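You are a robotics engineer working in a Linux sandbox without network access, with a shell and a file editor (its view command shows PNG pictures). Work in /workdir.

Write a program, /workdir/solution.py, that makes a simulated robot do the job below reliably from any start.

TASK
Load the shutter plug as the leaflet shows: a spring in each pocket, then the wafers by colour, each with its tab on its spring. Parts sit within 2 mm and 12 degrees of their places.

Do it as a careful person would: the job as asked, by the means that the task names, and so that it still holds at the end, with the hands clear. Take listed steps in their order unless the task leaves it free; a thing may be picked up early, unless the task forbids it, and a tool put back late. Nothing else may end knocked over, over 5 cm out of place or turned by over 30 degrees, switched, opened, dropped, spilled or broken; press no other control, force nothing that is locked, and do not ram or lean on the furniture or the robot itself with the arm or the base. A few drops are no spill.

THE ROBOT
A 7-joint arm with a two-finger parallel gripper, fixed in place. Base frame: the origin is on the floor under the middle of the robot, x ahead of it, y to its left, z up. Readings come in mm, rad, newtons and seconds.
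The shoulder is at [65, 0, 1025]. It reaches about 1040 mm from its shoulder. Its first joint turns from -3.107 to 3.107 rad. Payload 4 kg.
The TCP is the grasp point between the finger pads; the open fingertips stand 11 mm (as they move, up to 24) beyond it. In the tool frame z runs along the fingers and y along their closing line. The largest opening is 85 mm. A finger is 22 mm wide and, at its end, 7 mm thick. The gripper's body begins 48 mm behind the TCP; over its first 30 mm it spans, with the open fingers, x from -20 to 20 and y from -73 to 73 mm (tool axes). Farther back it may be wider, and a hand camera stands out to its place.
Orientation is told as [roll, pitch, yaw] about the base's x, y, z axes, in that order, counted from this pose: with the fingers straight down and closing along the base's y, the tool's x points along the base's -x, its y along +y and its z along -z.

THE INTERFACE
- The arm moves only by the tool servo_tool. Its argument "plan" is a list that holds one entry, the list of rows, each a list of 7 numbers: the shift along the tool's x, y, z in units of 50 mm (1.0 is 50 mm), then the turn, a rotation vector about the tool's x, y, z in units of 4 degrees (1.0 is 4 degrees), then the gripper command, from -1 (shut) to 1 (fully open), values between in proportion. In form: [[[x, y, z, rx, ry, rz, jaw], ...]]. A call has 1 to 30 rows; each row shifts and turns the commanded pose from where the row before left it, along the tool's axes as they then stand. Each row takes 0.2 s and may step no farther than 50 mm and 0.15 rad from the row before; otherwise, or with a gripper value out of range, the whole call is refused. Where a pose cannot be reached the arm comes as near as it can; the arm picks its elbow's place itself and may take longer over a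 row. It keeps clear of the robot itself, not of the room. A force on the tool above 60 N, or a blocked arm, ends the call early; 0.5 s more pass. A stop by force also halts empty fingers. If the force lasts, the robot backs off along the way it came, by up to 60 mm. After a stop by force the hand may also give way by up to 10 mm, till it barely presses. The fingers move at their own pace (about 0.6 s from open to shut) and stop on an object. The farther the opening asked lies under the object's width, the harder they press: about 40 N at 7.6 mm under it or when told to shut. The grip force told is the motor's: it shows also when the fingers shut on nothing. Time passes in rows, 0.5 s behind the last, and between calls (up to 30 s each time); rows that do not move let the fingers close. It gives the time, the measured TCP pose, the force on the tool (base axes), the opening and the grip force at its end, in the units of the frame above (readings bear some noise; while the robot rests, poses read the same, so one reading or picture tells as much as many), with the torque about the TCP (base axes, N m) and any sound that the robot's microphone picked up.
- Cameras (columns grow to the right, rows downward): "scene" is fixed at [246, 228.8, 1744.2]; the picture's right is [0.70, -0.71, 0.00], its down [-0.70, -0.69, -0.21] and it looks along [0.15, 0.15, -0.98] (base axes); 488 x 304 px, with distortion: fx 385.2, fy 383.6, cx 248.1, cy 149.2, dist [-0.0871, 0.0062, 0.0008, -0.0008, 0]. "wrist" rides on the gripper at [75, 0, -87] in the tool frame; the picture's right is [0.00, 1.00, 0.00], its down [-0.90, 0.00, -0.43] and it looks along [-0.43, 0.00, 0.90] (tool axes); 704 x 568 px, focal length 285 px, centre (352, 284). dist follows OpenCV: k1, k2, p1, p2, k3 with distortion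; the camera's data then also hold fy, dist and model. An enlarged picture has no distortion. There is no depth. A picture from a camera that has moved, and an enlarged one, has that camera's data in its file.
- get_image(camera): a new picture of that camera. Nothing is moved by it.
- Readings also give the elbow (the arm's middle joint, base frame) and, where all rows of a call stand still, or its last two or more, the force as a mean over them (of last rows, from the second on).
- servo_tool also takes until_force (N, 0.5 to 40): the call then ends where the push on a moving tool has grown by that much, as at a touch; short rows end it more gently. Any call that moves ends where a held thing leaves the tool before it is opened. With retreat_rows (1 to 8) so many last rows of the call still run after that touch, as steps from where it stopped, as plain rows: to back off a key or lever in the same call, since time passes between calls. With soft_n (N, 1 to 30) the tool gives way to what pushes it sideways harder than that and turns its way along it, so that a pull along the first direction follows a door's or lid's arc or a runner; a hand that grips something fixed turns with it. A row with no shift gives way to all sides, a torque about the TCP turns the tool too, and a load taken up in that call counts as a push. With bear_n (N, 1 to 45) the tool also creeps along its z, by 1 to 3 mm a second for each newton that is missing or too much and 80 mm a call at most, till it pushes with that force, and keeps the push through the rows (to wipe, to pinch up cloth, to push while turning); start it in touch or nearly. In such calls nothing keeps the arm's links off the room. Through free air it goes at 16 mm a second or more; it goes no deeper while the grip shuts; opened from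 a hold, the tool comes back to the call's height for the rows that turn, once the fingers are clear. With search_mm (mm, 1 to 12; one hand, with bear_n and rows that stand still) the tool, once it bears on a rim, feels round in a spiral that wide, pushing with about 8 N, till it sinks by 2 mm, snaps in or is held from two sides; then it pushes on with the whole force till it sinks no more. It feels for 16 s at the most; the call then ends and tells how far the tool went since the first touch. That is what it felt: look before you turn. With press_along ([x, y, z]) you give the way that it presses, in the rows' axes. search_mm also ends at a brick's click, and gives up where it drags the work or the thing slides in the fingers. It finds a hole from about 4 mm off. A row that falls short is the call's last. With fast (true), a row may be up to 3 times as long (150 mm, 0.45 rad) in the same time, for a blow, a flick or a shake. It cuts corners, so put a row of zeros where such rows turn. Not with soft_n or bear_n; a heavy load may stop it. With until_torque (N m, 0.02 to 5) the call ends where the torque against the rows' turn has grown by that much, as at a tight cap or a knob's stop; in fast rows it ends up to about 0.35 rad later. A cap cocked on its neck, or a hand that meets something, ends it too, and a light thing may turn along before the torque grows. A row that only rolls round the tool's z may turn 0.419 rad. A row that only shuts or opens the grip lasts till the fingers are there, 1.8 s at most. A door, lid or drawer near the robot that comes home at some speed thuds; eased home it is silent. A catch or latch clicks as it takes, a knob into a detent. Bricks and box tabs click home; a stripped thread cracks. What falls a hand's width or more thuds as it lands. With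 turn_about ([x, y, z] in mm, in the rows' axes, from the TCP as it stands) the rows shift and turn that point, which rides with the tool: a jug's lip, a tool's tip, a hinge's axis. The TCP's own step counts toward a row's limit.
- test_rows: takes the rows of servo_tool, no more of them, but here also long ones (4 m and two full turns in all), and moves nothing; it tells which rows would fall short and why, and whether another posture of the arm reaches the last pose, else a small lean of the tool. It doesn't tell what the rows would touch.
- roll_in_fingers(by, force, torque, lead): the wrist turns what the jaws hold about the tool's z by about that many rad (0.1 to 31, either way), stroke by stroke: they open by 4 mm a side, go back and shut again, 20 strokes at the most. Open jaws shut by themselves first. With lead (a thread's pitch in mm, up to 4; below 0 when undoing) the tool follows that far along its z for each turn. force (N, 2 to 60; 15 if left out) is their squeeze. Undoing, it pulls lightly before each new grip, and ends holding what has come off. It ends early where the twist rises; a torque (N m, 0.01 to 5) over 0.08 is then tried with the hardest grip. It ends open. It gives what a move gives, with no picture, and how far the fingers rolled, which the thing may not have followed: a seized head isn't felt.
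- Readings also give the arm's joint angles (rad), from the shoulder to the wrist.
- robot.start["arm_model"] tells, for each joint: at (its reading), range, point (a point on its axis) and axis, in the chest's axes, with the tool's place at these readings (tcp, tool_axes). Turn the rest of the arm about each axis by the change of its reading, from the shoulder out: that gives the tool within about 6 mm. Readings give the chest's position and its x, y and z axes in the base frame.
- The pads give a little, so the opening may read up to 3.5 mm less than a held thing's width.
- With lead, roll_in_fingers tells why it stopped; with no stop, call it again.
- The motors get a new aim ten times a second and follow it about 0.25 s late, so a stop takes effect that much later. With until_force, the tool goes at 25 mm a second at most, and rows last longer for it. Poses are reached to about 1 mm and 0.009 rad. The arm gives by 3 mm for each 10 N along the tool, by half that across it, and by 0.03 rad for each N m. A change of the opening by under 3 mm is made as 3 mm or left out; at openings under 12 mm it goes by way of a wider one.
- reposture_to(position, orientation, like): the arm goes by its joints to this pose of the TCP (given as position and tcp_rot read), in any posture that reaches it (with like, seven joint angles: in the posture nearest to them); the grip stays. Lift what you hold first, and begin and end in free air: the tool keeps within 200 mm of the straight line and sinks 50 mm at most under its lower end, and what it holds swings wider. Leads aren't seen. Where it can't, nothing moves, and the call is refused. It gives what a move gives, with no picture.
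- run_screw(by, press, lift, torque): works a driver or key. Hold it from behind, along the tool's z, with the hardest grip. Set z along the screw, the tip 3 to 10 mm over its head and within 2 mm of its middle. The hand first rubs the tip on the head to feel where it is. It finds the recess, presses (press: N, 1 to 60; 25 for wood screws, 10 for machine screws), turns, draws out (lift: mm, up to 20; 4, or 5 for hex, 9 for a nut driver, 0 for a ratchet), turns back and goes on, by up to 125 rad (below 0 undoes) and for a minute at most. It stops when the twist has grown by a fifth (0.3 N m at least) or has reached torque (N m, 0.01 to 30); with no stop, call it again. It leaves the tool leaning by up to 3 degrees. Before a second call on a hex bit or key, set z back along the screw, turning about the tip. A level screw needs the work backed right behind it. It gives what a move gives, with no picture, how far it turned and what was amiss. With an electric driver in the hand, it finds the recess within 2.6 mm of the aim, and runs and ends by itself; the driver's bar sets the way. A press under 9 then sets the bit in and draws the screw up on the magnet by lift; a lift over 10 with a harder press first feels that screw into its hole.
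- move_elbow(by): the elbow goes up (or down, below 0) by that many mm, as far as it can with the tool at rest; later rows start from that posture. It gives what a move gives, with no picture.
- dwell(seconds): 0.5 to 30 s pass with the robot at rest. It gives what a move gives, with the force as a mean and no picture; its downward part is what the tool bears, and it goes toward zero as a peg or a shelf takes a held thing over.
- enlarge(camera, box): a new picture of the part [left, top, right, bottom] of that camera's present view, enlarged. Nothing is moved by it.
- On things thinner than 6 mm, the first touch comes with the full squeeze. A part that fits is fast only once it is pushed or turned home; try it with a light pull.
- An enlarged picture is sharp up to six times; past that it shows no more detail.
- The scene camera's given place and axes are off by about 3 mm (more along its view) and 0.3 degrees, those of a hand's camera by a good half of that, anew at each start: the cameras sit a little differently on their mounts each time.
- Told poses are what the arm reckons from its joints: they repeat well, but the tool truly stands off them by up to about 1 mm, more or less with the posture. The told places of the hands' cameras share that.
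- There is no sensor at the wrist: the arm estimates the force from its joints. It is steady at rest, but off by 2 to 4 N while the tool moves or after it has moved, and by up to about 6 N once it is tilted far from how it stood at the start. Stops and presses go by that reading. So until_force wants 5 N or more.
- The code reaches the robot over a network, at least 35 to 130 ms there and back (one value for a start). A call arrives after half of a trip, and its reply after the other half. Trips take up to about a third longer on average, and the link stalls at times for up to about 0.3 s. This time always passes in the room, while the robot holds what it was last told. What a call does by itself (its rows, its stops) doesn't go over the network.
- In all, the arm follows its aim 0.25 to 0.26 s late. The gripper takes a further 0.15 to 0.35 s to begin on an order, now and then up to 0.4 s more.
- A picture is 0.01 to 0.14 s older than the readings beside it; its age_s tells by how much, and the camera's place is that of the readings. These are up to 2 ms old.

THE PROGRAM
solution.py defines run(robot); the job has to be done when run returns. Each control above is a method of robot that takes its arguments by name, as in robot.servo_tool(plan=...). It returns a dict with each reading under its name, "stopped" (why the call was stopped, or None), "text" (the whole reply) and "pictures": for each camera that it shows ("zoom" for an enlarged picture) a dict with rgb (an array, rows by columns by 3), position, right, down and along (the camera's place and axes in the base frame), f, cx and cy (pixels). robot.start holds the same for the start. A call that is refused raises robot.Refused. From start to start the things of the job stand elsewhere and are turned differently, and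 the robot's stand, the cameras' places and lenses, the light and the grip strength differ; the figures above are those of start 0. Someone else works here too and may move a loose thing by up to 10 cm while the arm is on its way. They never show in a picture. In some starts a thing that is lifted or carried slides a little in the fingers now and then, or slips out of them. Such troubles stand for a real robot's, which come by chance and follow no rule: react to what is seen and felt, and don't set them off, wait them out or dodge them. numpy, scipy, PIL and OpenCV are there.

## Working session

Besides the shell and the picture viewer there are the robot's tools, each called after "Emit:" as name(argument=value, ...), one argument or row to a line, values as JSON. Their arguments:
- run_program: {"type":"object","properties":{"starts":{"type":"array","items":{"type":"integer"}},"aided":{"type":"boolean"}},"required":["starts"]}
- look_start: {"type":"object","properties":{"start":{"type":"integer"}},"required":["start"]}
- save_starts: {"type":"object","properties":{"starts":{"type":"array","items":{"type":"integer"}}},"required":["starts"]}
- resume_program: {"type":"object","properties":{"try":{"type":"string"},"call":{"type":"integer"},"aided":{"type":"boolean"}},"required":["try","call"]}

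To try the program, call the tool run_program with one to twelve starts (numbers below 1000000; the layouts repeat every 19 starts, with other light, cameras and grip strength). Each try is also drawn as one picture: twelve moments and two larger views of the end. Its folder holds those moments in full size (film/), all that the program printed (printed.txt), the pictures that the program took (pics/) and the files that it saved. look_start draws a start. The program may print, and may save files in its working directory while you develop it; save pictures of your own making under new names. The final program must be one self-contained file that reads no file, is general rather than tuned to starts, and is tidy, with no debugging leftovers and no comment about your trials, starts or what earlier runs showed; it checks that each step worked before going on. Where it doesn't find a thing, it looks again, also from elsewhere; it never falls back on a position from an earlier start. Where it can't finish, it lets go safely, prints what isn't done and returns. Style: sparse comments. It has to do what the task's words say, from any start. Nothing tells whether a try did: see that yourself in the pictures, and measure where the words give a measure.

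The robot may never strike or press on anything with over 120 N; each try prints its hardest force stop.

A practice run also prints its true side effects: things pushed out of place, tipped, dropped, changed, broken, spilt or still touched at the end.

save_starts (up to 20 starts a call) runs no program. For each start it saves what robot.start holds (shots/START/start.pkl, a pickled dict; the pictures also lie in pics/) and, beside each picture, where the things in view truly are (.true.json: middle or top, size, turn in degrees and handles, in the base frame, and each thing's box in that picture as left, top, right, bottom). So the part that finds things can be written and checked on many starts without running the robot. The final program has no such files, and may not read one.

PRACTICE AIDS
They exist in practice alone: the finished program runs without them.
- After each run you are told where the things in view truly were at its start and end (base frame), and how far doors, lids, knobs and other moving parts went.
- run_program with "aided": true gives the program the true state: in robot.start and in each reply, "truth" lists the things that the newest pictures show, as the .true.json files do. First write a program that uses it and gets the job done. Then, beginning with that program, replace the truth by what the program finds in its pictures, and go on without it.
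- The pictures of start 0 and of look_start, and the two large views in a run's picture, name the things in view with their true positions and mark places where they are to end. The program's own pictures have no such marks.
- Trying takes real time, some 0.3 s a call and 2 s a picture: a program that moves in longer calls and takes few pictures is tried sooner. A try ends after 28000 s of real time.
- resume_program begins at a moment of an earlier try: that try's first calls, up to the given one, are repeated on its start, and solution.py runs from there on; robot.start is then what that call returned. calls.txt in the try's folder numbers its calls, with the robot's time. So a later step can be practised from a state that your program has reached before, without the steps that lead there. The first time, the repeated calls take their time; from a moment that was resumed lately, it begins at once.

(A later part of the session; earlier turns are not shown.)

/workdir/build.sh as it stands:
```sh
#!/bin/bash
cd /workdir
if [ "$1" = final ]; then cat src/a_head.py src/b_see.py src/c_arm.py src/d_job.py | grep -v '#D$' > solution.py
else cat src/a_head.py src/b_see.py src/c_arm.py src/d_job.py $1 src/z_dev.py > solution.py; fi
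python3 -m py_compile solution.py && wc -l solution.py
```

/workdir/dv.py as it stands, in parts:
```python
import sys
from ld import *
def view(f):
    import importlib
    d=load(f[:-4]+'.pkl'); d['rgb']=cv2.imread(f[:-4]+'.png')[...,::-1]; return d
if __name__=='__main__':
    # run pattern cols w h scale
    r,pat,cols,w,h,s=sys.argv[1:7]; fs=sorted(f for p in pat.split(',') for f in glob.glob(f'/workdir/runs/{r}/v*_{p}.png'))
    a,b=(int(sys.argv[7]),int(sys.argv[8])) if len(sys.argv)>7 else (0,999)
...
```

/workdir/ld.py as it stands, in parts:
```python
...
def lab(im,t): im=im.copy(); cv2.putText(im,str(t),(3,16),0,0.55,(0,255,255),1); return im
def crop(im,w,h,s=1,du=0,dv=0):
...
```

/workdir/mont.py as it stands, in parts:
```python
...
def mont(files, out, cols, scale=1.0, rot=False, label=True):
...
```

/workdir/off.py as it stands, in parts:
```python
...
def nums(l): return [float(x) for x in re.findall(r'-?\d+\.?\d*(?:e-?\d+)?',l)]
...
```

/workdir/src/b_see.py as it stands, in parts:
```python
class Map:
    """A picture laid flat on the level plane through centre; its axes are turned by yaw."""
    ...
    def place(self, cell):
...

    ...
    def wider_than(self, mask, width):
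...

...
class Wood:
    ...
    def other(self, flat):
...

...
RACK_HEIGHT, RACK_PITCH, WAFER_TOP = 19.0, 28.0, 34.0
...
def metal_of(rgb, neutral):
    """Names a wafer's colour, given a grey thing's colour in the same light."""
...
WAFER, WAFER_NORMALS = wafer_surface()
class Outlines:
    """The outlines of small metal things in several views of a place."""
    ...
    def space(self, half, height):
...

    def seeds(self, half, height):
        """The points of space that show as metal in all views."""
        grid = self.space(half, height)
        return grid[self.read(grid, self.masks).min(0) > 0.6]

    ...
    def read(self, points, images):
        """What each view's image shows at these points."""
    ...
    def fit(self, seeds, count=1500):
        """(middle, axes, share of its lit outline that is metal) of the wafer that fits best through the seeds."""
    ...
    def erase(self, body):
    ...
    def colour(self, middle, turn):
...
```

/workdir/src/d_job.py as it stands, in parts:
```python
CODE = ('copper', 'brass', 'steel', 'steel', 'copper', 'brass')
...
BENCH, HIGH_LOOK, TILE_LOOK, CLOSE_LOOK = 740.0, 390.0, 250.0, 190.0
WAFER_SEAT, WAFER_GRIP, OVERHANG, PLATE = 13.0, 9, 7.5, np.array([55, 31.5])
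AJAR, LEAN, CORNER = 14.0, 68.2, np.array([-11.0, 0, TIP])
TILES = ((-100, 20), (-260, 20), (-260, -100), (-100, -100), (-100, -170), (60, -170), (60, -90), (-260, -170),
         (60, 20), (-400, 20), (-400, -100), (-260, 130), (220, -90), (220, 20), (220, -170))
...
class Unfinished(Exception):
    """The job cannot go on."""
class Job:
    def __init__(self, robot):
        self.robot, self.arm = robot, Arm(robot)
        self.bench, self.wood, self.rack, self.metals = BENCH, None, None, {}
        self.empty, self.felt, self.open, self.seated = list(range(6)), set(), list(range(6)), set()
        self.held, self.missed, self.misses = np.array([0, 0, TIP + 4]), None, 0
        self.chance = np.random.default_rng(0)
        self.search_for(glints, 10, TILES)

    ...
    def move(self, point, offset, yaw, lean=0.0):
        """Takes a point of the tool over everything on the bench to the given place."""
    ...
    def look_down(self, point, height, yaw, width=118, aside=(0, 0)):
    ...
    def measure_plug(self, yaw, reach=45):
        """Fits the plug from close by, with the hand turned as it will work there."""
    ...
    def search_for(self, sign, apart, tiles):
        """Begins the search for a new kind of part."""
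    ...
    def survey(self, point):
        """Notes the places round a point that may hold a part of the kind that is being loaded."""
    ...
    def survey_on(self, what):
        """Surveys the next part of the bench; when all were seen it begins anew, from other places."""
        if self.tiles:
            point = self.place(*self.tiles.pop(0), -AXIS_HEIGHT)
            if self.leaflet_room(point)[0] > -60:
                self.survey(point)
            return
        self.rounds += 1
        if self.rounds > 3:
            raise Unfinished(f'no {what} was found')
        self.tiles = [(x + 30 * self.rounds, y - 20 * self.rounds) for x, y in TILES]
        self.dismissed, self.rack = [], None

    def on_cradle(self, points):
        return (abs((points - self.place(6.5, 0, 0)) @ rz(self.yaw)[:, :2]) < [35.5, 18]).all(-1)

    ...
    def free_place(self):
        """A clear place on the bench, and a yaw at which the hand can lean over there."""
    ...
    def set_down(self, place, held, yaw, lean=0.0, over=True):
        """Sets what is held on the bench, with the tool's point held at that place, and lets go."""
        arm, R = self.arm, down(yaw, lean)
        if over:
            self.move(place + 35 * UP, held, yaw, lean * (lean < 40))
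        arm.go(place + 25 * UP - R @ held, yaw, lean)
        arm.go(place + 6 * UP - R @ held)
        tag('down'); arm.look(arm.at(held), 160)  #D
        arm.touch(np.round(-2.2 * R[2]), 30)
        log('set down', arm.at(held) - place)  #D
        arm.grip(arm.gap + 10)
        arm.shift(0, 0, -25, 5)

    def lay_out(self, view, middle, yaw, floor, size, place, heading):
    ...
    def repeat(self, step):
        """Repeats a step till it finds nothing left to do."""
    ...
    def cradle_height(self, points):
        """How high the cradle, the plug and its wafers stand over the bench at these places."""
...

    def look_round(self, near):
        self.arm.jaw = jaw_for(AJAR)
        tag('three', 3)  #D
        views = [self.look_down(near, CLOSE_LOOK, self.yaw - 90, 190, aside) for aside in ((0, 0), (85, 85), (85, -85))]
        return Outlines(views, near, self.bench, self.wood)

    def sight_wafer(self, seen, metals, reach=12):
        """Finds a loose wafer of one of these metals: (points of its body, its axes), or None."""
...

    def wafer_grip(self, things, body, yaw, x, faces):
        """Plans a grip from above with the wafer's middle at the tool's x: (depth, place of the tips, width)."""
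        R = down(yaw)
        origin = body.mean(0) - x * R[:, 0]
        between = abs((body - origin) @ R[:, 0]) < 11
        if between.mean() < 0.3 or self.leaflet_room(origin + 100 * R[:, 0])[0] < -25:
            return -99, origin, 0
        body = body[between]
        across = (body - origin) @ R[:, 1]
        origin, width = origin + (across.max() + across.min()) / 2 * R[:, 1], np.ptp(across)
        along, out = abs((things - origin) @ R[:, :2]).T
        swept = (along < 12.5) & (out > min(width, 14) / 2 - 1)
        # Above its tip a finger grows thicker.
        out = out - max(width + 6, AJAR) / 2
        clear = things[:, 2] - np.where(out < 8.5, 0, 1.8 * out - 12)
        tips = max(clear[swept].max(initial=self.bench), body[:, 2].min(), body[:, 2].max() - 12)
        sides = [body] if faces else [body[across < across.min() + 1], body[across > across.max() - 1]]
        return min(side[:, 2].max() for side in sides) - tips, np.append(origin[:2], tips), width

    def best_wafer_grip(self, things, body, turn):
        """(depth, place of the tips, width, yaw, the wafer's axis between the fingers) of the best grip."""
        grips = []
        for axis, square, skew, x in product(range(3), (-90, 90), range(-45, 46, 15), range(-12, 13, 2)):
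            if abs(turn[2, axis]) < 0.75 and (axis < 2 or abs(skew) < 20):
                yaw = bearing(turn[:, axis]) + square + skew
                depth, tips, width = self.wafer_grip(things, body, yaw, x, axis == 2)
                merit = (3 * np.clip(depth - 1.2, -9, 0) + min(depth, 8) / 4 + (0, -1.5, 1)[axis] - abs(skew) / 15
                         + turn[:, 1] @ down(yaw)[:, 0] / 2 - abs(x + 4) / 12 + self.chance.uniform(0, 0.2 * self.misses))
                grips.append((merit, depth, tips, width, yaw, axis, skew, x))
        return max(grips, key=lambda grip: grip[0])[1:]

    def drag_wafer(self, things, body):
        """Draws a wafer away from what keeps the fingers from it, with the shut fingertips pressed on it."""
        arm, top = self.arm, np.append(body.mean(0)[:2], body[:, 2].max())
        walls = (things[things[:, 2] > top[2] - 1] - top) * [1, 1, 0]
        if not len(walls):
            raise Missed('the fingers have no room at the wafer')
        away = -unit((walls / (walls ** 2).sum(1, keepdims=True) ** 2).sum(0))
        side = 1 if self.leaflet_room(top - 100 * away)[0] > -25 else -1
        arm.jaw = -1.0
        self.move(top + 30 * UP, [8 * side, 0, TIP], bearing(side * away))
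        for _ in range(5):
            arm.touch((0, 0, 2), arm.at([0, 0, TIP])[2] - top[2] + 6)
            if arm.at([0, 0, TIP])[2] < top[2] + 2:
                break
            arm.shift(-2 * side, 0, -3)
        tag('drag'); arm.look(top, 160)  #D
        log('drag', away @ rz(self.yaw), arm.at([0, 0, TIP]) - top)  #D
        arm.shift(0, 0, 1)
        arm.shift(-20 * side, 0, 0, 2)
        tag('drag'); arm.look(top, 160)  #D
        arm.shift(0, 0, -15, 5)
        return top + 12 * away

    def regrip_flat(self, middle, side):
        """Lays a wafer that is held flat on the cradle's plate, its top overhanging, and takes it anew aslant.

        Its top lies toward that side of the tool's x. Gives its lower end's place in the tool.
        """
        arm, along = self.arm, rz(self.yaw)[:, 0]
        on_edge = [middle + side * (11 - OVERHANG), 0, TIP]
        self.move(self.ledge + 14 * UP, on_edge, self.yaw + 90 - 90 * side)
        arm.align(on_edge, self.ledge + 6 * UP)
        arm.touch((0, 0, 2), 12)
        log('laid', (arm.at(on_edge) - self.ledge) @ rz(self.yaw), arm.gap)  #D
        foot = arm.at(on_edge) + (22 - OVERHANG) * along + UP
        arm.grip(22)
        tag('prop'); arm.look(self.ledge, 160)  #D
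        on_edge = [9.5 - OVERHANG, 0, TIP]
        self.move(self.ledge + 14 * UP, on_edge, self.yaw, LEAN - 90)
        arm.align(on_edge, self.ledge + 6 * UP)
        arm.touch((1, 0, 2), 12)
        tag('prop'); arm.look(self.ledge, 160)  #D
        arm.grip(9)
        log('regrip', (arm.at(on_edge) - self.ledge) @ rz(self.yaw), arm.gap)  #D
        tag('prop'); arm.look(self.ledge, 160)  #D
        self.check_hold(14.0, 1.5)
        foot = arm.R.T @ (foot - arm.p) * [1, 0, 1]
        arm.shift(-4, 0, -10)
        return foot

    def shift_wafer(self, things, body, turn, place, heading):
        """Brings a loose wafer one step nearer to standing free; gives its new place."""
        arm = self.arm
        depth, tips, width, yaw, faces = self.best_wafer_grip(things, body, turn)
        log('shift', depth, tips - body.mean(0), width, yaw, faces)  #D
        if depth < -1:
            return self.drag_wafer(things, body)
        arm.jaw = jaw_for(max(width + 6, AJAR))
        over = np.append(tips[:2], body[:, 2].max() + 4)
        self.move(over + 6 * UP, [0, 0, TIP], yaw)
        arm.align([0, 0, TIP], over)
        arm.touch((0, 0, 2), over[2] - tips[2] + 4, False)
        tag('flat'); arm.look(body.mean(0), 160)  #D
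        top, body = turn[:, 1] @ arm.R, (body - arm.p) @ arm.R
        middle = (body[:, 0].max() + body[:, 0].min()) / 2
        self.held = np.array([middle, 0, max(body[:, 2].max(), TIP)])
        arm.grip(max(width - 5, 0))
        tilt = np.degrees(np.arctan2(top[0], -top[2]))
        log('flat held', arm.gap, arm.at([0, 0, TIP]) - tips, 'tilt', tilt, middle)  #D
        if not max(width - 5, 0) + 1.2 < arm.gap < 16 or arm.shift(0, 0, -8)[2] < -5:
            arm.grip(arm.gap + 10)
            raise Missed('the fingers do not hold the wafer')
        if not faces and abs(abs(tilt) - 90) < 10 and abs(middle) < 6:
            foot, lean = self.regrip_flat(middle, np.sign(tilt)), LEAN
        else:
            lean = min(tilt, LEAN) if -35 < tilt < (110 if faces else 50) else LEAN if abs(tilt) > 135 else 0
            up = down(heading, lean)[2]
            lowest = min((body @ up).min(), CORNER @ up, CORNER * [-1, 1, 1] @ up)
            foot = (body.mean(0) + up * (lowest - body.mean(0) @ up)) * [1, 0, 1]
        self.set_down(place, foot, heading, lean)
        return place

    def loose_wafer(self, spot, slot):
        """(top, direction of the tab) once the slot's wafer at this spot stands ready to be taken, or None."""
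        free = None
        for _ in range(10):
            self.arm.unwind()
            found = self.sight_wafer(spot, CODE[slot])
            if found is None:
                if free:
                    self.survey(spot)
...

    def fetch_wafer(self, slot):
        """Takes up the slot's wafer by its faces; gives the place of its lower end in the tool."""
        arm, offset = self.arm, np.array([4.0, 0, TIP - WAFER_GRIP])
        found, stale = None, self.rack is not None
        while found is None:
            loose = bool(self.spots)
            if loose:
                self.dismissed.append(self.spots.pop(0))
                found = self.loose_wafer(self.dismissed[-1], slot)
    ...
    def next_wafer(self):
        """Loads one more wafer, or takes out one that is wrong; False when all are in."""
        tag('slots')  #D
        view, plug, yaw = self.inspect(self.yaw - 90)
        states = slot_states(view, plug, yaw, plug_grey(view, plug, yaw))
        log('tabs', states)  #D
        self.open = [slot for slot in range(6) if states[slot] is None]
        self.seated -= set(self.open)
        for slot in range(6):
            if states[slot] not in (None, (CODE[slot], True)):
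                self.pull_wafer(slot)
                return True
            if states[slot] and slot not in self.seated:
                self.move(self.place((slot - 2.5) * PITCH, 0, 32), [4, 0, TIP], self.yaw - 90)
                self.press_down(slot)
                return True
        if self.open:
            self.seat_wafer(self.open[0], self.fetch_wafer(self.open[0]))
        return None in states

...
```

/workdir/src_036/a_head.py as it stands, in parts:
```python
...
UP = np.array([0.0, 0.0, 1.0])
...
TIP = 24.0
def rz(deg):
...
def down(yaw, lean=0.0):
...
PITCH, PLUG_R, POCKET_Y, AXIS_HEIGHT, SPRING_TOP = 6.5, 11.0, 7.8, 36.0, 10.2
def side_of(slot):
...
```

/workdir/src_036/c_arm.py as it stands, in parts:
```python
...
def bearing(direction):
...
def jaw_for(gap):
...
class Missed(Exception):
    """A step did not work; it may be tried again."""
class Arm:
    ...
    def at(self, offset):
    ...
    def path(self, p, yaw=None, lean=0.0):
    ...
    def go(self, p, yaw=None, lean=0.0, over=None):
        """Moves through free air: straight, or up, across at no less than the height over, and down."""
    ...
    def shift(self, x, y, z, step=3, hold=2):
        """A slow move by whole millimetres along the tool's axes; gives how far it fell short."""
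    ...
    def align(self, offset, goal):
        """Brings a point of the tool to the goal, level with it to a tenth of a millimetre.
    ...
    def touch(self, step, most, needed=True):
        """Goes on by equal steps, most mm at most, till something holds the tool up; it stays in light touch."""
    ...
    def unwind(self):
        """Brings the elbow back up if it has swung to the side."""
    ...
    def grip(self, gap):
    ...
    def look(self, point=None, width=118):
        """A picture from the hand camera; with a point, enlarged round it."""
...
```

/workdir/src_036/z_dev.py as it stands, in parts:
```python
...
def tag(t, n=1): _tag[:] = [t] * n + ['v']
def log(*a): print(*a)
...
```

```bash
cd /workdir && python3 - <<'E'
s=open('src/d_job.py').read()
s=s.replace("grips.append((merit, depth, tips, width, yaw, axis, skew, x))","grips.append((merit, depth, tips, width, yaw, axis if abs(skew) < 20 else 1))")
s=s.replace("the wafer's axis between the fingers) of the best grip.","what is pinched: 0 its sides, 1 its ends, 2 its faces) of the best grip.")
a=s.index("    def drag_wafer"); b=s.index("    def regrip_flat")
s=s[:a]+'''    def drag_wafer(self, things, body):
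        """Draws a wafer away from what keeps the fingers from it, with the shut fingertips pressed on it."""
        arm, top = self.arm, body[body[:, 2] > body[:, 2].max() - 3].mean(0)
        walls = cKDTree(things[things[:, 2] > top[2], :2])
        room = lambda points, most: min(walls.query(points[:, :2])[0].min(), most)
        pad = np.array([(u, v, 0) for u in range(-11, 12, 2) for v in range(-7, 8, 2)])
        plans = []
        for yaw, x, (u, v) in product(range(0, 360, 15), (0, 8, -8), ((1, 0), (-1, 0), (0, 1), (0, -1))):
            R = down(yaw)
            if self.leaflet_room(top + 100 * R[:, 0])[0] > -25:
                clear = min(room(top + (pad + [s * u - x, s * v, 0]) @ R.T, 2.5) for s in (0, 10, 20))
                gain = sum(room(body + R @ [s * u, s * v, 0], 10) for s in (4, 10, 20))
                plans.append((20 * clear + gain - abs(x) / 4 + self.chance.uniform(0, self.misses), clear, yaw, x, u, v))
        _, clear, yaw, x, u, v = max(plans)
        log('drag', clear, yaw, x, down(yaw) @ [u, v, 0] @ rz(self.yaw))  #D
        if clear < 1.5:
            raise Missed('the fingers have no room at the wafer')
        arm.jaw = -1.0
        self.move(top + 30 * UP, [x, 0, TIP], yaw)
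        arm.align([x, 0, TIP], top + 12 * UP)
        arm.touch((0, 0, 2), 20)
        tag('drag'); arm.look(top, 160)  #D
        if arm.at([0, 0, TIP])[2] > body[:, 2].max() + 2.5:
            raise Missed('something is in the way of the fingers')
        arm.shift(0, 0, 1)
        for _ in range(4):
            if arm.shift(5 * u, 5 * v, 0, 2) @ [u, v, 0] > 2.5:
                break
        tag('drag'); arm.look(top, 160)  #D
        arm.shift(0, 0, -15, 5)
        return top + down(yaw) @ [12 * u, 12 * v, 0]

'''+s[b:]
a=s.index("    def shift_wafer"); b=s.index("    def fetch_wafer")
s=s[:a]+'''    def shift_wafer(self, things, body, turn, place, heading):
        """Brings a loose wafer one step nearer to standing free; gives its new place."""
        arm = self.arm
        depth, tips, width, yaw, pinch = self.best_wafer_grip(things, body, turn)
        log('shift', depth, tips - body.mean(0), width, yaw, pinch)  #D
        if depth < 0:
            return self.drag_wafer(things, body)
        arm.jaw = jaw_for(max(width + 6, AJAR))
        over = np.append(tips[:2], body[:, 2].max() + 4)
        self.move(over + 6 * UP, [0, 0, TIP], yaw)
        arm.align([0, 0, TIP], over)
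        arm.touch((0, 0, 2), over[2] - tips[2] + 4, False)
        tag('flat'); arm.look(body.mean(0), 160)  #D
        top, body = turn[:, 1] @ arm.R, (body - arm.p) @ arm.R
        middle = (body[:, 0].max() + body[:, 0].min()) / 2
        self.held = np.array([middle, 0, max(body[:, 2].max(), TIP)])
        shut = np.clip(width - 5, 0, 9)
        arm.grip(shut)
        tilt = np.degrees(np.arctan2(top[0], -top[2]))
        log('flat held', arm.gap, arm.at([0, 0, TIP]) - tips, 'tilt', tilt, middle)  #D
        if not shut + 1.2 < arm.gap < width + 2 or arm.shift(0, 0, -8)[2] < -5:
            arm.grip(arm.gap + 10)
            raise Missed('the fingers do not hold the wafer')
        if pinch == 0 and abs(arm.gap - 14) < 1 and abs(abs(tilt) - 90) < 10 and abs(middle) < 6:
            foot, lean = self.regrip_flat(middle, np.sign(tilt)), LEAN
        else:
            lean = min(tilt, LEAN) if -35 < tilt < (110 if pinch else 50) else LEAN if abs(tilt) > 135 else 0
            lean *= pinch != 1
            up = down(heading, lean)[2]
            lowest = min((body @ up).min(), CORNER @ up, CORNER * [-1, 1, 1] @ up)
            foot = (body.mean(0) + up * (lowest - body.mean(0) @ up)) * [1, 0, 1]
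        self.set_down(place, foot, heading, lean)
        return place

    def loose_wafer(self, spot, slot):
        """(top, direction of the tab) once the slot's wafer at this spot stands ready to be taken, or None."""
        free = None
        for _ in range(10):
            self.arm.unwind()
            found = self.sight_wafer(np.append(spot[:2], self.bench + 15), 12, [CODE[slot]])
            if found is None:
                if free:
                    self.survey(spot)
                return None
            things, body, turn = found
            self.spots = []
            if turn[2, 1] > 0.985:
                if self.wafer_grip(things, body, bearing(-side_of(slot) * turn[:, 0]), 4, True)[0] > WAFER_GRIP:
                    return (body - WAFER @ turn.T)[0] + 11 * turn[:, 1], turn[:, 0]
            free = free or self.free_place()
            spot = self.shift_wafer(things, body, turn, *free)
        raise Missed('the wafer does not stand up')

    def clear_plug(self):
        """Takes away a wafer that lies on the plug or its cradle; False if there is none."""
        found = self.sight_wafer(self.place(3, 0, 0), 36, CODE, self.plug[2] - 3)
        if found:
            self.spots.insert(0, self.shift_wafer(*found, *self.free_place()))
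        return bool(found)

'''+s[b:]
a=s.index("    def look_round"); b=s.index("    def wafer_grip")
s=s[:a]+'''    def sight_wafer(self, near, reach, metals, over=0):
        """Finds a loose wafer of one of these metals from three sides: (things round it, body, axes), or None."""
        self.arm.jaw = jaw_for(AJAR)
        tag('three', 3)  #D
        views = [self.look_down(near, CLOSE_LOOK, self.yaw - 90, 190, aside) for aside in ((0, 0), (85, 85), (85, -85))]
        seen = Outlines(views, near, self.bench, self.wood)
        for _ in range(3):
            seeds = seen.seeds(reach)
            seeds = seeds[seeds[:, 2] > over]
            if len(seeds) < 20:
                break
            middle, turn, share = seen.fit(seeds)
            body = WAFER @ turn.T + middle
            log('pose', (middle - self.plug) @ rz(self.yaw) + [0, 0, 36], turn[2], share, len(seeds), metal_of(seen.colour(middle, turn), self.neutral))  #D
            if share < 0.72:
                break
            racked = turn[2, 1] > 0.94 and abs(middle[2] + 10.5 - self.bench - WAFER_TOP) < 2.2
            sunk = middle[2] > self.plug[2] - 8 and (self.bench + self.cradle_height(body) > body[:, 2] + 3).mean() > 0.15
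            if not racked and not sunk and metal_of(seen.colour(middle, turn), self.neutral) in metals:
                things = self.things_round(seen, body)
                # A wafer that seems to lie a little under its support lies on it.
                under = np.median(things[cKDTree(things[:, :2]).query(body[:, :2])[1], 2]) + 1 - middle[2]
                return things, body + under * (0 < under < 4) * UP, turn
            seen.erase(body)

    def things_round(self, seen, body):
        """Points on the tops of the things round a wafer."""
        flat = Map(seen.views[0], np.append(body.mean(0)[:2], self.bench + RACK_HEIGHT), 0, 45, 1.0)
        beside = lambda points: (abs((points - self.cradle) @ rz(self.yaw)[:, :2]) > PLATE + 4).any(-1)
        racks = flat.wider_than(self.wood.other(flat), 12) & beside(flat.points)
        tops, others = flat.points.copy(), seen.others(body)
        tops[..., 2] = self.bench + np.where(racks, RACK_HEIGHT, self.cradle_height(tops))
        return np.vstack([tops.reshape(-1, 3), others[beside(others)]])

'''+s[b:]
s=s.replace('''        self.seated -= set(self.open)
''','''        self.seated -= set(self.open)
        odd = any(states[slot] != ((CODE[slot], True) if slot in self.seated else None) for slot in range(6))
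        if (odd or self.littered) and self.clear_plug():
            return True
        self.littered = False
''')
s=s.replace('''        self.dismissed, self.rack = [], None
        if self.wood:
''','''        self.dismissed, self.rack = [], None
        if self.wood:
            self.littered |= self.sign is patches and np.linalg.norm((self.missed - self.plug)[:2]) < 70
''')
s=s.replace("self.held, self.missed, self.misses = np.array([0, 0, TIP + 4]), None, 0","self.held, self.missed, self.misses, self.littered = np.array([0, 0, TIP + 4]), None, 0, False")
s=s.replace("WAFER_SEAT, WAFER_GRIP, OVERHANG, PLATE = 13.0, 9, 7.5,","WAFER_SEAT, WAFER_GRIP, OVERHANG, PLATE = 13.0, 9, 9.0,")
s=s.replace('''        log('set down', arm.at(held) - place)  #D
''','''        log('set down', arm.at(held) - place)  #D
        if lean > 40:
            arm.shift(2, 0, -1)
''')
open('src/d_job.py','w').write(s)
s=open('src/b_see.py').read()
s=s.replace('''    def seeds(self, half, height):
        """The points of space that show as metal in all views."""
        grid = self.space(half, height)''','''    def seeds(self, half):
        """The points of space that show as metal in all views."""
        grid = self.space(half, 56)''')
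open('src/b_see.py','w').write(s)
E
sed -n '/def regrip_flat/,/return foot/p' src/d_job.py
```

```text
    def regrip_flat(self, middle, side):
        """Lays a wafer that is held flat on the cradle's plate, its top overhanging, and takes it anew aslant.

        Its top lies toward that side of the tool's x. Gives its lower end's place in the tool.
        """
        arm, along = self.arm, rz(self.yaw)[:, 0]
        on_edge = [middle + side * (11 - OVERHANG), 0, TIP]
        self.move(self.ledge + 14 * UP, on_edge, self.yaw + 90 - 90 * side)
        arm.align(on_edge, self.ledge + 6 * UP)
        arm.touch((0, 0, 2), 12)
        log('laid', (arm.at(on_edge) - self.ledge) @ rz(self.yaw), arm.gap)  #D
        foot = arm.at(on_edge) + (22 - OVERHANG) * along + UP
        arm.grip(22)
        tag('prop'); arm.look(self.ledge, 160)  #D
        on_edge = [9.5 - OVERHANG, 0, TIP]
        self.move(self.ledge + 14 * UP, on_edge, self.yaw, LEAN - 90)
        arm.align(on_edge, self.ledge + 6 * UP)
        arm.touch((1, 0, 2), 12)
        tag('prop'); arm.look(self.ledge, 160)  #D
        arm.grip(9)
        log('regrip', (arm.at(on_edge) - self.ledge) @ rz(self.yaw), arm.gap)  #D
        tag('prop'); arm.look(self.ledge, 160)  #D
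        self.check_hold(14.0, 1.5)
        foot = arm.R.T @ (foot - arm.p) * [1, 0, 1]
        arm.shift(-4, 0, -10)
        return foot
```

```bash
cd /workdir && cat > src/x_prop.py <<'E'

VAR = [0]
def work(self):
    a = self.arm
    self.repeat(self.get_bearings); self.measure_plug(self.yaw - 90)
    self.search_for(patches, 16, TILES)
    n = [0]
    def step():
        held = self.fetch_wafer(1)
        log('GOT', n[0], a.reply['t'])
        if n[0] >= 7 or a.reply['t'] > 900: return False
        n[0] += 1
        place, heading = self.free_place()
        if n[0] % 4 == 0: place = self.place(-12 if n[0] % 8 else 20, -43, -AXIS_HEIGHT)
        self.set_down(place, held, self.yaw - 90)
        a.go(a.p + (place[2] + 16 - a.at([0, 0, TIP])[2]) * UP); a.shift(0, 14 if n[0] % 3 else -14, 0, 3); a.shift(0, 0, -20, 5)
        log('KNOCKED', n[0], a.reply['t'])
        self.spots, self.dismissed = [], []
        self.survey(place)
        self.spots.sort(key=lambda spot: np.linalg.norm((spot - place)[:2]))
        self.racked_wafer = lambda metal: None
        return True
    self.repeat(step)
_sight = Job.sight_wafer
def _sw(self, *a):
    if self.arm.reply['t'] > 1000: raise Unfinished('time')
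    return _sight(self, *a)
Job.sight_wafer = _sw
_sd = Job.set_down
def _sd2(self, place, held, yaw, lean=0.0, over=True):
    if lean == LEAN:
        VAR[0] += 1; lean += 2 * (VAR[0] % 2); log('GOT variant', lean)
    _sd(self, place, held, yaw, lean, over)
Job.set_down = _sd2
Job.work = work
E
./build.sh src/x_prop.py
```

```text
1682 solution.py
```

Emit:
run_program(
  starts=[5,11,14],
)

```text
start 5: the program ran to its end; ended at 977 s after 569 calls; force stops 0; side effects: none; picture: runs/037_start5/film.png
truly, at the start (base frame, mm): wafer spring middle [367.0, 575.0, 746.0], turned -89.0 degrees; copper wafer middle [696.0, 278.0, 763.0], turned -23.0 degrees; brass wafer middle [593.0, 322.0, 763.0], turned -23.0 degrees; wafer spring middle [478.0, 631.0, 746.0], turned 155.0 degrees; steel wafer middle [645.0, 300.0, 763.0], turned -23.0 degrees; steel wafer middle [619.0, 311.0, 763.0], turned -23.0 degrees; copper wafer middle [671.0, 289.0, 763.0], turned -23.0 degrees; brass wafer middle [568.0, 333.0, 763.0], turned -23.0 degrees; wafer holder middle [632.0, 305.0, 749.0], turned -23.0 degrees; shutter plug middle [566.0, 460.0, 776.0], turned -45.0 degrees; spring holder middle [424.0, 559.0, 750.0], turned -45.0 degrees
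truly, at the end (base frame, mm): brass wafer middle [593.0, 322.0, 763.0], turned -23.0 degrees; steel wafer middle [645.0, 300.0, 763.0], turned -23.0 degrees; steel wafer middle [619.0, 311.0, 763.0], turned -23.0 degrees; copper wafer middle [671.0, 289.0, 763.0], turned -23.0 degrees; brass wafer middle [490.0, 387.0, 751.0], turned 45.0 degrees; shutter plug middle [566.0, 460.0, 776.0], turned -45.0 degrees; wafer holder middle [632.0, 305.0, 749.0], turned -23.0 degrees; spring holder middle [424.0, 559.0, 750.0], turned -45.0 degrees; leaflet middle [748.0, 660.0, 873.0], turned -43.0 degrees

start 11: the program ran to its end; ended at 1048 s after 640 calls; force stops 0; side effects: none; picture: runs/037_start11/film.png
truly, at the start (base frame, mm): copper wafer middle [522.0, 134.0, 763.0], turned -18.0 degrees; spring holder middle [283.0, 488.0, 750.0], turned -45.0 degrees
truly, at the end (base frame, mm): brass wafer middle [415.0, 168.0, 763.0], turned -18.0 degrees; brass wafer middle [342.0, 334.0, 741.0], turned -86.0 degrees; shutter plug middle [424.0, 389.0, 776.0], turned -45.0 degrees; spring holder middle [283.0, 488.0, 750.0], turned -45.0 degrees; wafer holder middle [454.0, 154.0, 749.0], turned -18.0 degrees; leaflet middle [565.0, 588.0, 873.0], turned -53.0 degrees

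start 14: the program ran to its end; ended at 1101 s after 648 calls; force stops 0; side effects: none; picture: runs/037_start14/film.png
truly, at the start (base frame, mm): brass wafer middle [379.0, 256.0, 763.0], turned -29.0 degrees; spring holder middle [319.0, 456.0, 750.0], turned -45.0 degrees; shutter plug middle [460.0, 354.0, 776.0], turned -45.0 degrees; wafer holder middle [440.0, 221.0, 749.0], turned -29.0 degrees
truly, at the end (base frame, mm): wafer spring middle [231.0, 501.0, 746.0], turned -148.0 degrees; copper wafer middle [502.0, 188.0, 763.0], turned -29.0 degrees; wafer spring middle [260.0, 467.0, 742.0], turned -24.0 degrees; brass wafer middle [404.0, 242.0, 763.0], turned -29.0 degrees; steel wafer middle [453.0, 215.0, 763.0], turned -29.0 degrees; wafer spring middle [397.0, 512.0, 746.0], turned 24.0 degrees; steel wafer middle [429.0, 229.0, 763.0], turned -29.0 degrees; copper wafer middle [478.0, 202.0, 763.0], turned -29.0 degrees; brass wafer middle [345.0, 306.0, 741.0], turned 48.0 degrees; shutter plug middle [460.0, 354.0, 776.0], turned -45.0 degrees; wafer holder middle [440.0, 221.0, 749.0], turned -29.0 degrees; spring holder middle [319.0, 456.0, 750.0], turned -45.0 degrees; leaflet middle [584.0, 556.0, 873.0], turned -43.0 degrees
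```

```bash
cd /workdir; for s in 5 11 14; do echo == $s; grep -E "^(GOT|KNOCKED|pose|regrip|MISSED|shift|Trace|drag)" runs/037_start$s/log.txt | sed -E 's/([0-9]\.[0-9]{2})[0-9]+/\1/g; s/ +/ /g' | awk '/^pose/{printf "pose %s ", $0; next} {print}' | sed -E 's/pose pose/P/; s/ brass//; s/(shift [-0-9.]+) \[[^]]*\]/\1/' | cut -c1-140 | head -48; done
```

```text
== 5
GOT 0 45.5
KNOCKED 1 71.5
P [ 12.79 -104.09 1.32] [-0.07 -0.02 1. ] 0.97 826 shift 1.68 14.16 -225.04 0
regrip [-0.31 0.52 0.13] 14.0
GOT variant 70.2
P [ -43.04 -112.68 1.3 ] [-0.05 -0.03 1. ] 0.97 319 shift 1.80 14.18 -225.17 0
regrip [-0.97 0.98 -0.28] 14.0
GOT variant 68.2
P [ -58.6 -111.92 11.46] [0.01 1. 0.02] 0.99 503 GOT 1 305.3
KNOCKED 2 327.7
P [ -12.39 -105.04 1.3 ] [-0.06 -0.03 -1. ] 0.96 822 shift 1.65 14.18 -45.09 0
regrip [-0.76 0.21 -0.25] 14.0
GOT variant 70.2
P [ -67.53 -116. 1.2 ] [ 0.06 -0.04 -1. ] 0.97 572 shift 2.12 14.19 135.34 0
regrip [-0.94 0.87 -0.3 ] 14.0
GOT variant 68.2
P [ -67.15 -116.26 1.18] [ 0.06 -0.04 -1. ] 0.97 546 shift 2.10 14.19 134.84 0
regrip [-1.93 -0.05 -0.5 ] 14.0
GOT variant 70.2
P [ -80.1 -115.85 11. ] [ 0.04 1. -0.02] 0.99 519 GOT 2 690.1
KNOCKED 3 717.6
P [ -11.87 -104.38 1.25] [-0.06 -0.02 -1. ] 0.96 844 shift 1.66 14.17 -44.70 0
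regrip [-1.51 -0.02 -0.17] 14.0
GOT variant 68.2
P [ -67.84 -116.21 1.5 ] [ 0.07 -0.04 -1. ] 0.97 621 shift 2.37 14.19 135.49 0
regrip [-2.05 -0.01 -0.49] 14.0
GOT variant 70.2
P [ -78.4 -115.48 10.89] [ 0.02 1. -0.05] 0.99 559 GOT 3 949.3
== 11
GOT 0 63.2
KNOCKED 1 89.7
P [-32.41 -84.16 1.37] [-0.08 -0.02 -1. ] 0.96 829 shift 1.62 14.15 -44.69 0
regrip [-1.87 0.12 -0.43] 14.1
GOT variant 70.2
P [ 0.3 -145.17 11.1 ] [0.03 1. 0.02] 0.99 470 GOT 1 229.2
KNOCKED 2 257.1
P [ -8.53 -83.4 1.42] [-0.06 0. 1. ] 0.96 813 shift 1.94 14.17 -223.83 0
regrip [-2.18 0.01 -0.59] 11.1
MISSED the fingers do not hold the part [377.7 436.1 770.1] 11.1 [0.89, 1.00, -0.46, 1.37, 0.82, 1.16, 0.68]
P [-32.37 -84.1 0.88] [ 0.04 -0.01 1. ] 0.96 765 shift 1.86 14.19 -44.92 0
regrip [-1.66 0.86 -0.6 ] 14.1
GOT variant 68.2
P [ 12.98 -142.16 1.03] [-0.07 -0. 1. ] 0.95 481 shift 1.50 14.16 -224.93 0
P [ -0.53 -142.05 1.15] [-0.08 -0. 1. ] 0.96 882 shift 1.55 14.16 -225.23 0
regrip [-0.48 0.98 0.01] 14.1
GOT variant 70.2
P [ 12.92 -141.49 1.34] [-0.07 -0.03 1. ] 0.96 486 shift 1.65 14.17 -226.07 0
MISSED the fingers do not hold the wafer [336.1 277.1 764.4] 19.6 [1.07, 0.68, 0.40, 2.05, -0.53, 0.50, -1.07]
P [ -34.38 -162.65 1.41] [-0.09 0.01 1. ] 0.96 614 shift 1.81 14.15 -228.31 0
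regrip [-1.02 0.51 -0.33] 14.1
GOT variant 68.2
P [-33.97 -85.8 1.21] [ 0.07 -0.04 1. ] 0.97 504 shift 2.06 14.19 -44.89 0
regrip [-1.26 -0.21 -0.49] 14.1
GOT variant 70.2
P [-21.5 -85.13 10.74] [0.03 1. 0.01] 0.99 475 GOT 2 862.5
KNOCKED 3 889.4
P [-31.34 -83.93 1.17] [-0.06 -0.03 -1. ] 0.96 797 shift 1.55 14.18 -44.62 0
regrip [-0.02 0.15 0.13] 14.1
GOT variant 68.2
P [ 1.3 -145.52 11.11] [0.03 1. 0.02] 0.99 509 GOT 3 1019.9
== 14
GOT 0 50.4
KNOCKED 1 76.2
P [ -72.93 -113.48 1.62] [-0.07 -0.02 -1. ] 0.97 839 shift 1.97 14.16 -45.73 0
regrip [-0.7 -0.08 0.1 ] 13.9
GOT variant 70.2
P [-138.86 -115.66 11.39] [ 0.04 1. -0.02] 0.99 440 GOT 1 206.4
KNOCKED 2 233.2
P [ -48.07 -113.76 1.69] [-0.07 -0.02 1. ] 0.96 844 shift 1.99 14.16 -224.97 0
regrip [-1.45 -0.49 -0.34] 13.9
GOT variant 68.2
P [-107.63 -112.37 1.49] [-0.07 -0.03 1. ] 0.96 563 shift 1.82 14.17 -225.39 0
regrip [-1.16 0.18 -0.44] 13.9
GOT variant 70.2
P [-118.99 -111.71 11.72] [-0. 1. 0.02] 0.99 467 GOT 2 462.6
KNOCKED 3 485.1
P [ -47.43 -114.54 1.54] [-0.1 -0.02 1. ] 0.97 888 shift 1.70 14.14 -224.71 0
regrip [-1.33 -0.98 -0.1 ] 13.9
GOT variant 68.2
P [-131.98 -112.13 1.81] [-0.07 -0.02 -1. ] 0.96 613 shift 1.99 14.17 -46.10 0
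MISSED the fingers do not hold the wafer [282.9 370.8 766. ] 18.9 [0.83, 0.72, -0.27, 1.89, 0.34, 0.55, 1.00]
P [-132.09 -112.39 1.72] [-0.12 -0.03 -0.99] 0.96 772 shift 1.67 14.11 -62.57 0
regrip [-2.25 -0.63 -0.7 ] 13.9
GOT variant 70.2
P [ -46.6 -175.48 1.34] [ 0.04 -0.04 -1. ] 0.96 497 shift 2.31 14.20 135.01 0
regrip [-2.34 -0.8 -0.53] 13.9
GOT variant 68.2
P [ -47.96 -175.57 1.61] [ 0.09 -0.04 -1. ] 0.96 621 shift 2.42 14.18 135.05 0
regrip [-1.22 -0.08 -0.28] 13.9
GOT variant 70.2
P [ -47.32 -175.77 1.56] [ 0.06 -0.03 -1. ] 0.96 592 shift 2.41 14.19 135.76 0
MISSED stopped in row 3: the held thing left the tool; the commanded pose is now the measured one [305.4 259.9 839.4] 6.8 [1.21, 0.46, 0.53,
P [ -56.16 -180.33 1.51] [ 0.1 -0.02 -1. ] 0.96 657 shift 2.15 14.15 90.64 0
regrip [-2.03 0.12 -0.67] 13.9
GOT variant 68.2
```

```bash
cd /workdir && cat > /tmp/t4.py <<'E'
import sys; sys.path.insert(0,'/workdir')
from off import *
import pickle
out=[]
for d in sorted(glob.glob('runs/037_*')):
    L=open(d+'/log.txt').read().split('\n')
    for i,l in enumerate(L):
        if l.startswith('GOT variant'):
            f=next((re.search(r'v\d+_down',m).group() for m in L[i:i+4] if '_down' in m),None)
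            p=next((m for m in L[i:] if m.startswith('pose')),None)
            if f and p: out.append((f'{d}/{f}.png',float(l.split()[-1]),nums(p)[2]>8))
pickle.dump(out,open('/tmp/down.pkl','wb'))
mont([lab(crop(cv2.imread(f),360,400,0.8),f'{f[14:-9]} {a} {"UP" if u else "fell"}') for f,a,u in out[:15]],'/tmp/a.png',5)
E
python3 /tmp/t4.py
```

```text
(no output)
```

View /tmp/a.png

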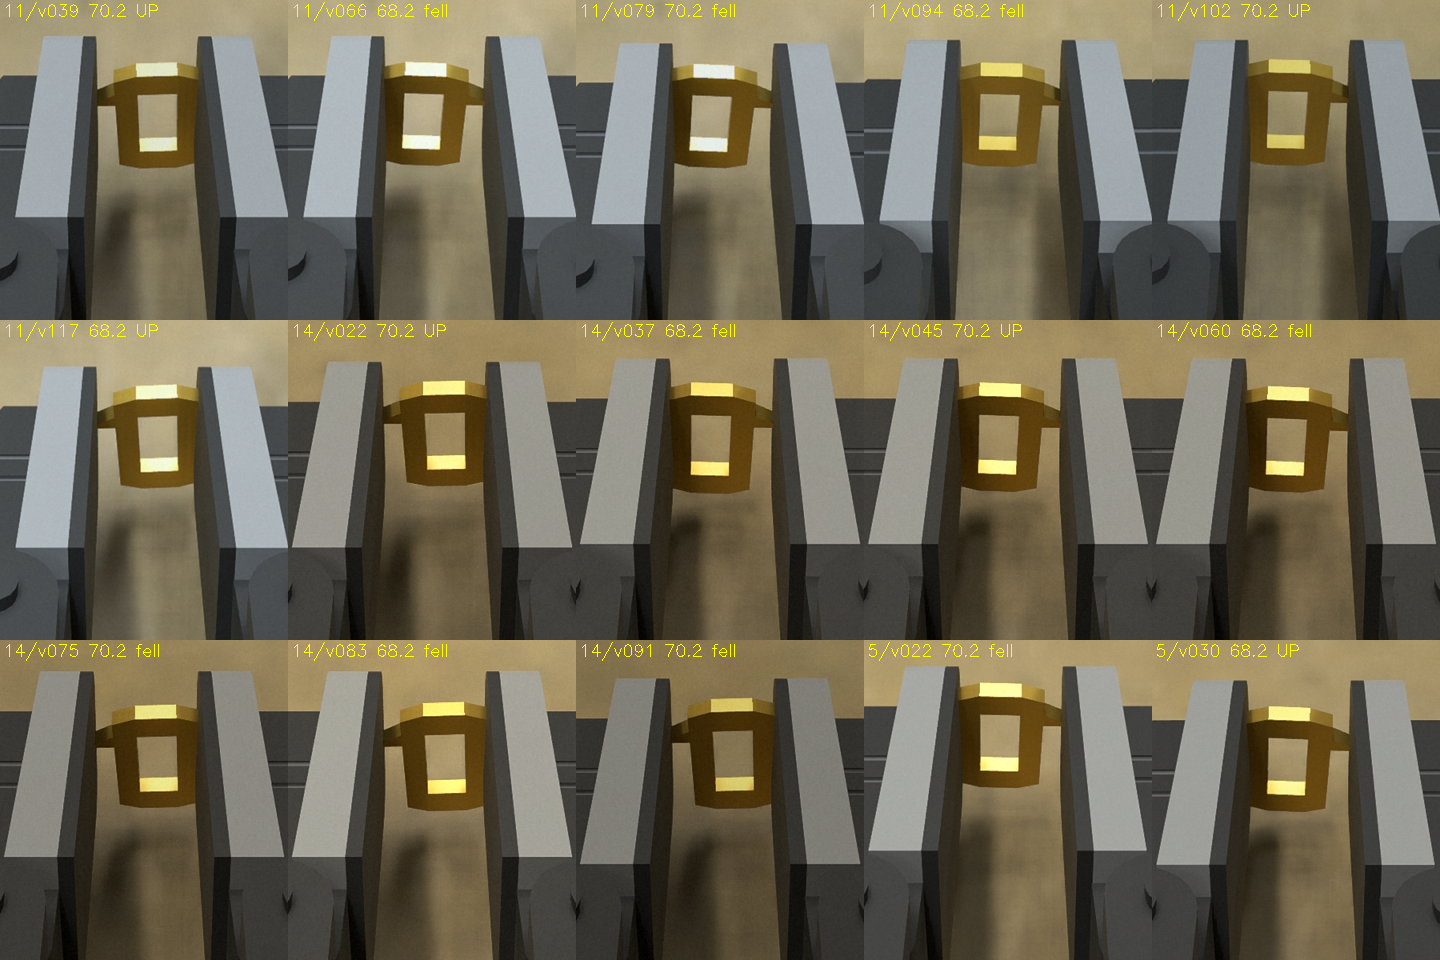

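```bash
cd /workdir && cat > src/x_stand.py <<'E'

VAR = [0]
VARIANTS = [(2, 'gentle', 1), (2, 'gentle', 0), (4, 'plain', 1), (0, 'gentle', 1), (4, 'plain', 0), (4, 'gentle', 1)]
def work(self):
    a = self.arm
    self.repeat(self.get_bearings); self.measure_plug(self.yaw - 90)
    self.search_for(patches, 16, TILES)
    n = [0]
    def step():
        held = self.fetch_wafer(1)
        log('GOT', n[0], a.reply['t'])
        if a.reply['t'] > 900: return False
        n[0] += 1
        place, heading = self.free_place()
        self.set_down(place, held, self.yaw - 90)
        a.go(a.p + (place[2] + 16 - a.at([0, 0, TIP])[2]) * UP); a.shift(0, 14 if n[0] % 3 else -14, 0, 3); a.shift(0, 0, -20, 5)
        log('KNOCKED', n[0], a.reply['t'])
        self.spots, self.dismissed = [], []
        self.survey(place)
        self.spots.sort(key=lambda spot: np.linalg.norm((spot - place)[:2]))
        self.racked_wafer = lambda metal: None
        return True
    self.repeat(step)
_sight = Job.sight_wafer
def _sw(self, *a):
    if self.arm.reply['t'] > 1000: raise Unfinished('time')
    return _sight(self, *a)
Job.sight_wafer = _sw
_sd = Job.set_down
def _sd2(self, place, held, yaw, lean=0.0, over=True):
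    if lean != LEAN: return _sd(self, place, held, yaw, lean, over)
    arm = self.arm
    self.move(place + 35 * UP, held, yaw, 0)
    arm.go(place + 25 * UP - down(yaw, lean) @ held, yaw, lean)
    for k in range(30):
        d, mode, back = VARIANTS[VAR[0] % len(VARIANTS)]; VAR[0] += 1
        R = down(yaw, lean + d)
        arm.go(place + 4 * UP - R @ held, yaw, lean + d)
        arm.touch(np.round(-2.2 * R[2]), 30)
        if back: arm.shift(2, 0, -1)
        if mode == 'gentle':
            arm.grip(12.5); arm.grip(15.6)
        arm.grip(24)
        tag('stand'); arm.look(place, 160)
        z = arm.at(held)[2] - place[2]
        arm.go(place + 0.8 * UP - down(yaw, lean) @ held, yaw, lean)
        arm.grip(9)
        ok = abs(arm.gap - 14) < 1
        log('TRIAL', k, d, mode, back, ok, round(z, 1), arm.gap, arm.reply['t'])
        if not ok or arm.reply['t'] > 1000:
            arm.grip(24); break
        arm.shift(4, 0, -2)
    arm.shift(0, 0, -25, 5)
Job.set_down = _sd2
Job.work = work
E
./build.sh src/x_stand.py
```

```text
1702 solution.py
```

Emit:
run_program(
  starts=[5,14],
)

```text
start 5: the program ran to its end; ended at 1028 s after 621 calls; force stops 0; side effects: none; picture: runs/038_start5/film.png
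truly, at the start (base frame, mm): wafer spring middle [367.0, 575.0, 746.0], turned -89.0 degrees; copper wafer middle [696.0, 278.0, 763.0], turned -23.0 degrees; brass wafer middle [593.0, 322.0, 763.0], turned -23.0 degrees; wafer spring middle [478.0, 631.0, 746.0], turned 155.0 degrees; steel wafer middle [645.0, 300.0, 763.0], turned -23.0 degrees; steel wafer middle [619.0, 311.0, 763.0], turned -23.0 degrees; copper wafer middle [671.0, 289.0, 763.0], turned -23.0 degrees; brass wafer middle [568.0, 333.0, 763.0], turned -23.0 degrees; wafer holder middle [632.0, 305.0, 749.0], turned -23.0 degrees; shutter plug middle [566.0, 460.0, 776.0], turned -45.0 degrees; spring holder middle [424.0, 559.0, 750.0], turned -45.0 degrees
truly, at the end (base frame, mm): wafer spring middle [367.0, 575.0, 746.0], turned -89.0 degrees; copper wafer middle [696.0, 278.0, 763.0], turned -23.0 degrees; wafer spring middle [450.0, 607.0, 746.0], turned 177.0 degrees; brass wafer middle [593.0, 322.0, 763.0], turned -23.0 degrees; steel wafer middle [645.0, 300.0, 763.0], turned -23.0 degrees; wafer spring middle [477.0, 588.0, 746.0], turned -121.0 degrees; steel wafer middle [619.0, 311.0, 763.0], turned -23.0 degrees; wafer spring middle [514.0, 491.0, 742.0], turned 129.0 degrees; copper wafer middle [671.0, 289.0, 763.0], turned -23.0 degrees; brass wafer middle [492.0, 386.0, 741.0], turned -176.0 degrees; shutter plug middle [566.0, 460.0, 776.0], turned -45.0 degrees; wafer holder middle [632.0, 305.0, 749.0], turned -23.0 degrees; spring holder middle [424.0, 559.0, 750.0], turned -45.0 degrees

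start 14: the program ran to its end; ended at 1069 s after 627 calls; force stops 0; side effects: none; picture: runs/038_start14/film.png
truly, at the start (base frame, mm): brass wafer middle [379.0, 256.0, 763.0], turned -29.0 degrees; spring holder middle [319.0, 456.0, 750.0], turned -45.0 degrees; shutter plug middle [460.0, 354.0, 776.0], turned -45.0 degrees; wafer holder middle [440.0, 221.0, 749.0], turned -29.0 degrees
truly, at the end (base frame, mm): wafer spring middle [231.0, 501.0, 746.0], turned -148.0 degrees; copper wafer middle [502.0, 188.0, 763.0], turned -29.0 degrees; brass wafer middle [404.0, 242.0, 763.0], turned -29.0 degrees; steel wafer middle [453.0, 215.0, 763.0], turned -29.0 degrees; steel wafer middle [428.0, 229.0, 763.0], turned -29.0 degrees; copper wafer middle [477.0, 202.0, 763.0], turned -29.0 degrees; shutter plug middle [460.0, 354.0, 776.0], turned -45.0 degrees; wafer holder middle [440.0, 221.0, 749.0], turned -29.0 degrees; spring holder middle [319.0, 456.0, 750.0], turned -45.0 degrees; leaflet middle [584.0, 556.0, 873.0], turned -43.0 degrees
```

```bash
cd /workdir; grep -hE "^(TRIAL|MISSED|Trace)" runs/038_start*/log.txt | cut -c1-100; python3 dv.py '038_start5' stand 6 360 400 0.7
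```

```text
TRIAL 0 2 gentle 1 True 1.1 13.9 168.8
TRIAL 1 2 gentle 0 False -0.0 8.7 183.9
TRIAL 0 4 plain 1 False 4.7 8.4 285.8
TRIAL 0 0 gentle 1 False 1.0 9.3 390.9
TRIAL 0 4 plain 0 False 3.5 8.7 503.6
TRIAL 0 4 gentle 1 True 1.7 13.9 611.7
TRIAL 1 2 gentle 1 True 2.3 13.9 628.0
TRIAL 2 2 gentle 0 False -0.5 9.6 643.0
MISSED stopped in row 12: the held thing left the tool; the commanded pose is now the measured one [
TRIAL 0 4 plain 1 True 2.9 13.9 794.8
TRIAL 1 0 gentle 1 True 1.6 13.9 810.9
TRIAL 2 4 plain 0 False 1.5 8.7 822.4
TRIAL 0 4 gentle 1 False 3.7 9.6 932.2
TRIAL 0 2 gentle 1 True 1.4 13.9 1051.0
TRIAL 0 2 gentle 1 False 0.2 8.4 179.3
TRIAL 0 2 gentle 0 True 0.5 14.0 288.8
TRIAL 1 4 plain 1 False 4.3 8.4 300.3
TRIAL 0 0 gentle 1 False 0.7 8.4 414.8
TRIAL 0 4 plain 0 False 1.6 8.4 515.3
MISSED stopped in row 10: the held thing left the tool; the commanded pose is now the measured one [
MISSED the fingers do not hold the wafer [529.5 522.6 766.6] 18.9 [0.778, 1.262, -0.244, 0.578, 0.24
MISSED the fingers do not hold the wafer [533.9 523.6 766.6] 18.9 [0.773, 1.279, -0.265, 0.545, 0.26
MISSED the fingers do not hold the wafer [532.6 527.8 766.5] 19.2 [0.78, 1.293, -0.271, 0.513, 0.265
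MISSED the fingers do not hold the wafer [531.8 522.4 766.6] 19.7 [0.77, 1.278, -0.284, 0.548, 0.279
MISSED the fingers do not hold the wafer [534.  527.1 766.7] 18.9 [0.773, 1.288, -0.284, 0.527, 0.27
MISSED the fingers do not hold the wafer [533.6 530.5 766.6] 19.2 [0.787, 1.309, -0.283, 0.475, 0.28
MISSED stopped in row 1: the held thing left the tool; the commanded pose is now the measured one [5
MISSED the fingers do not hold the wafer [534.5 534.5 766.8] 19.7 [0.791, 1.321, -0.284, 0.445, 0.28
MISSED stopped in row 3: the held thing left the tool; the commanded pose is now the measured one [5
MISSED the arm did not get there [555.  537.6 785.3] 17.3 [0.798, 1.468, -1.002, 0.098, 0.995, 1.62,
MISSED the arm did not get there [497.8 377.1 791.6] 11.1 [1.016, 0.918, 0.581, 1.407, -0.585, 0.944
```

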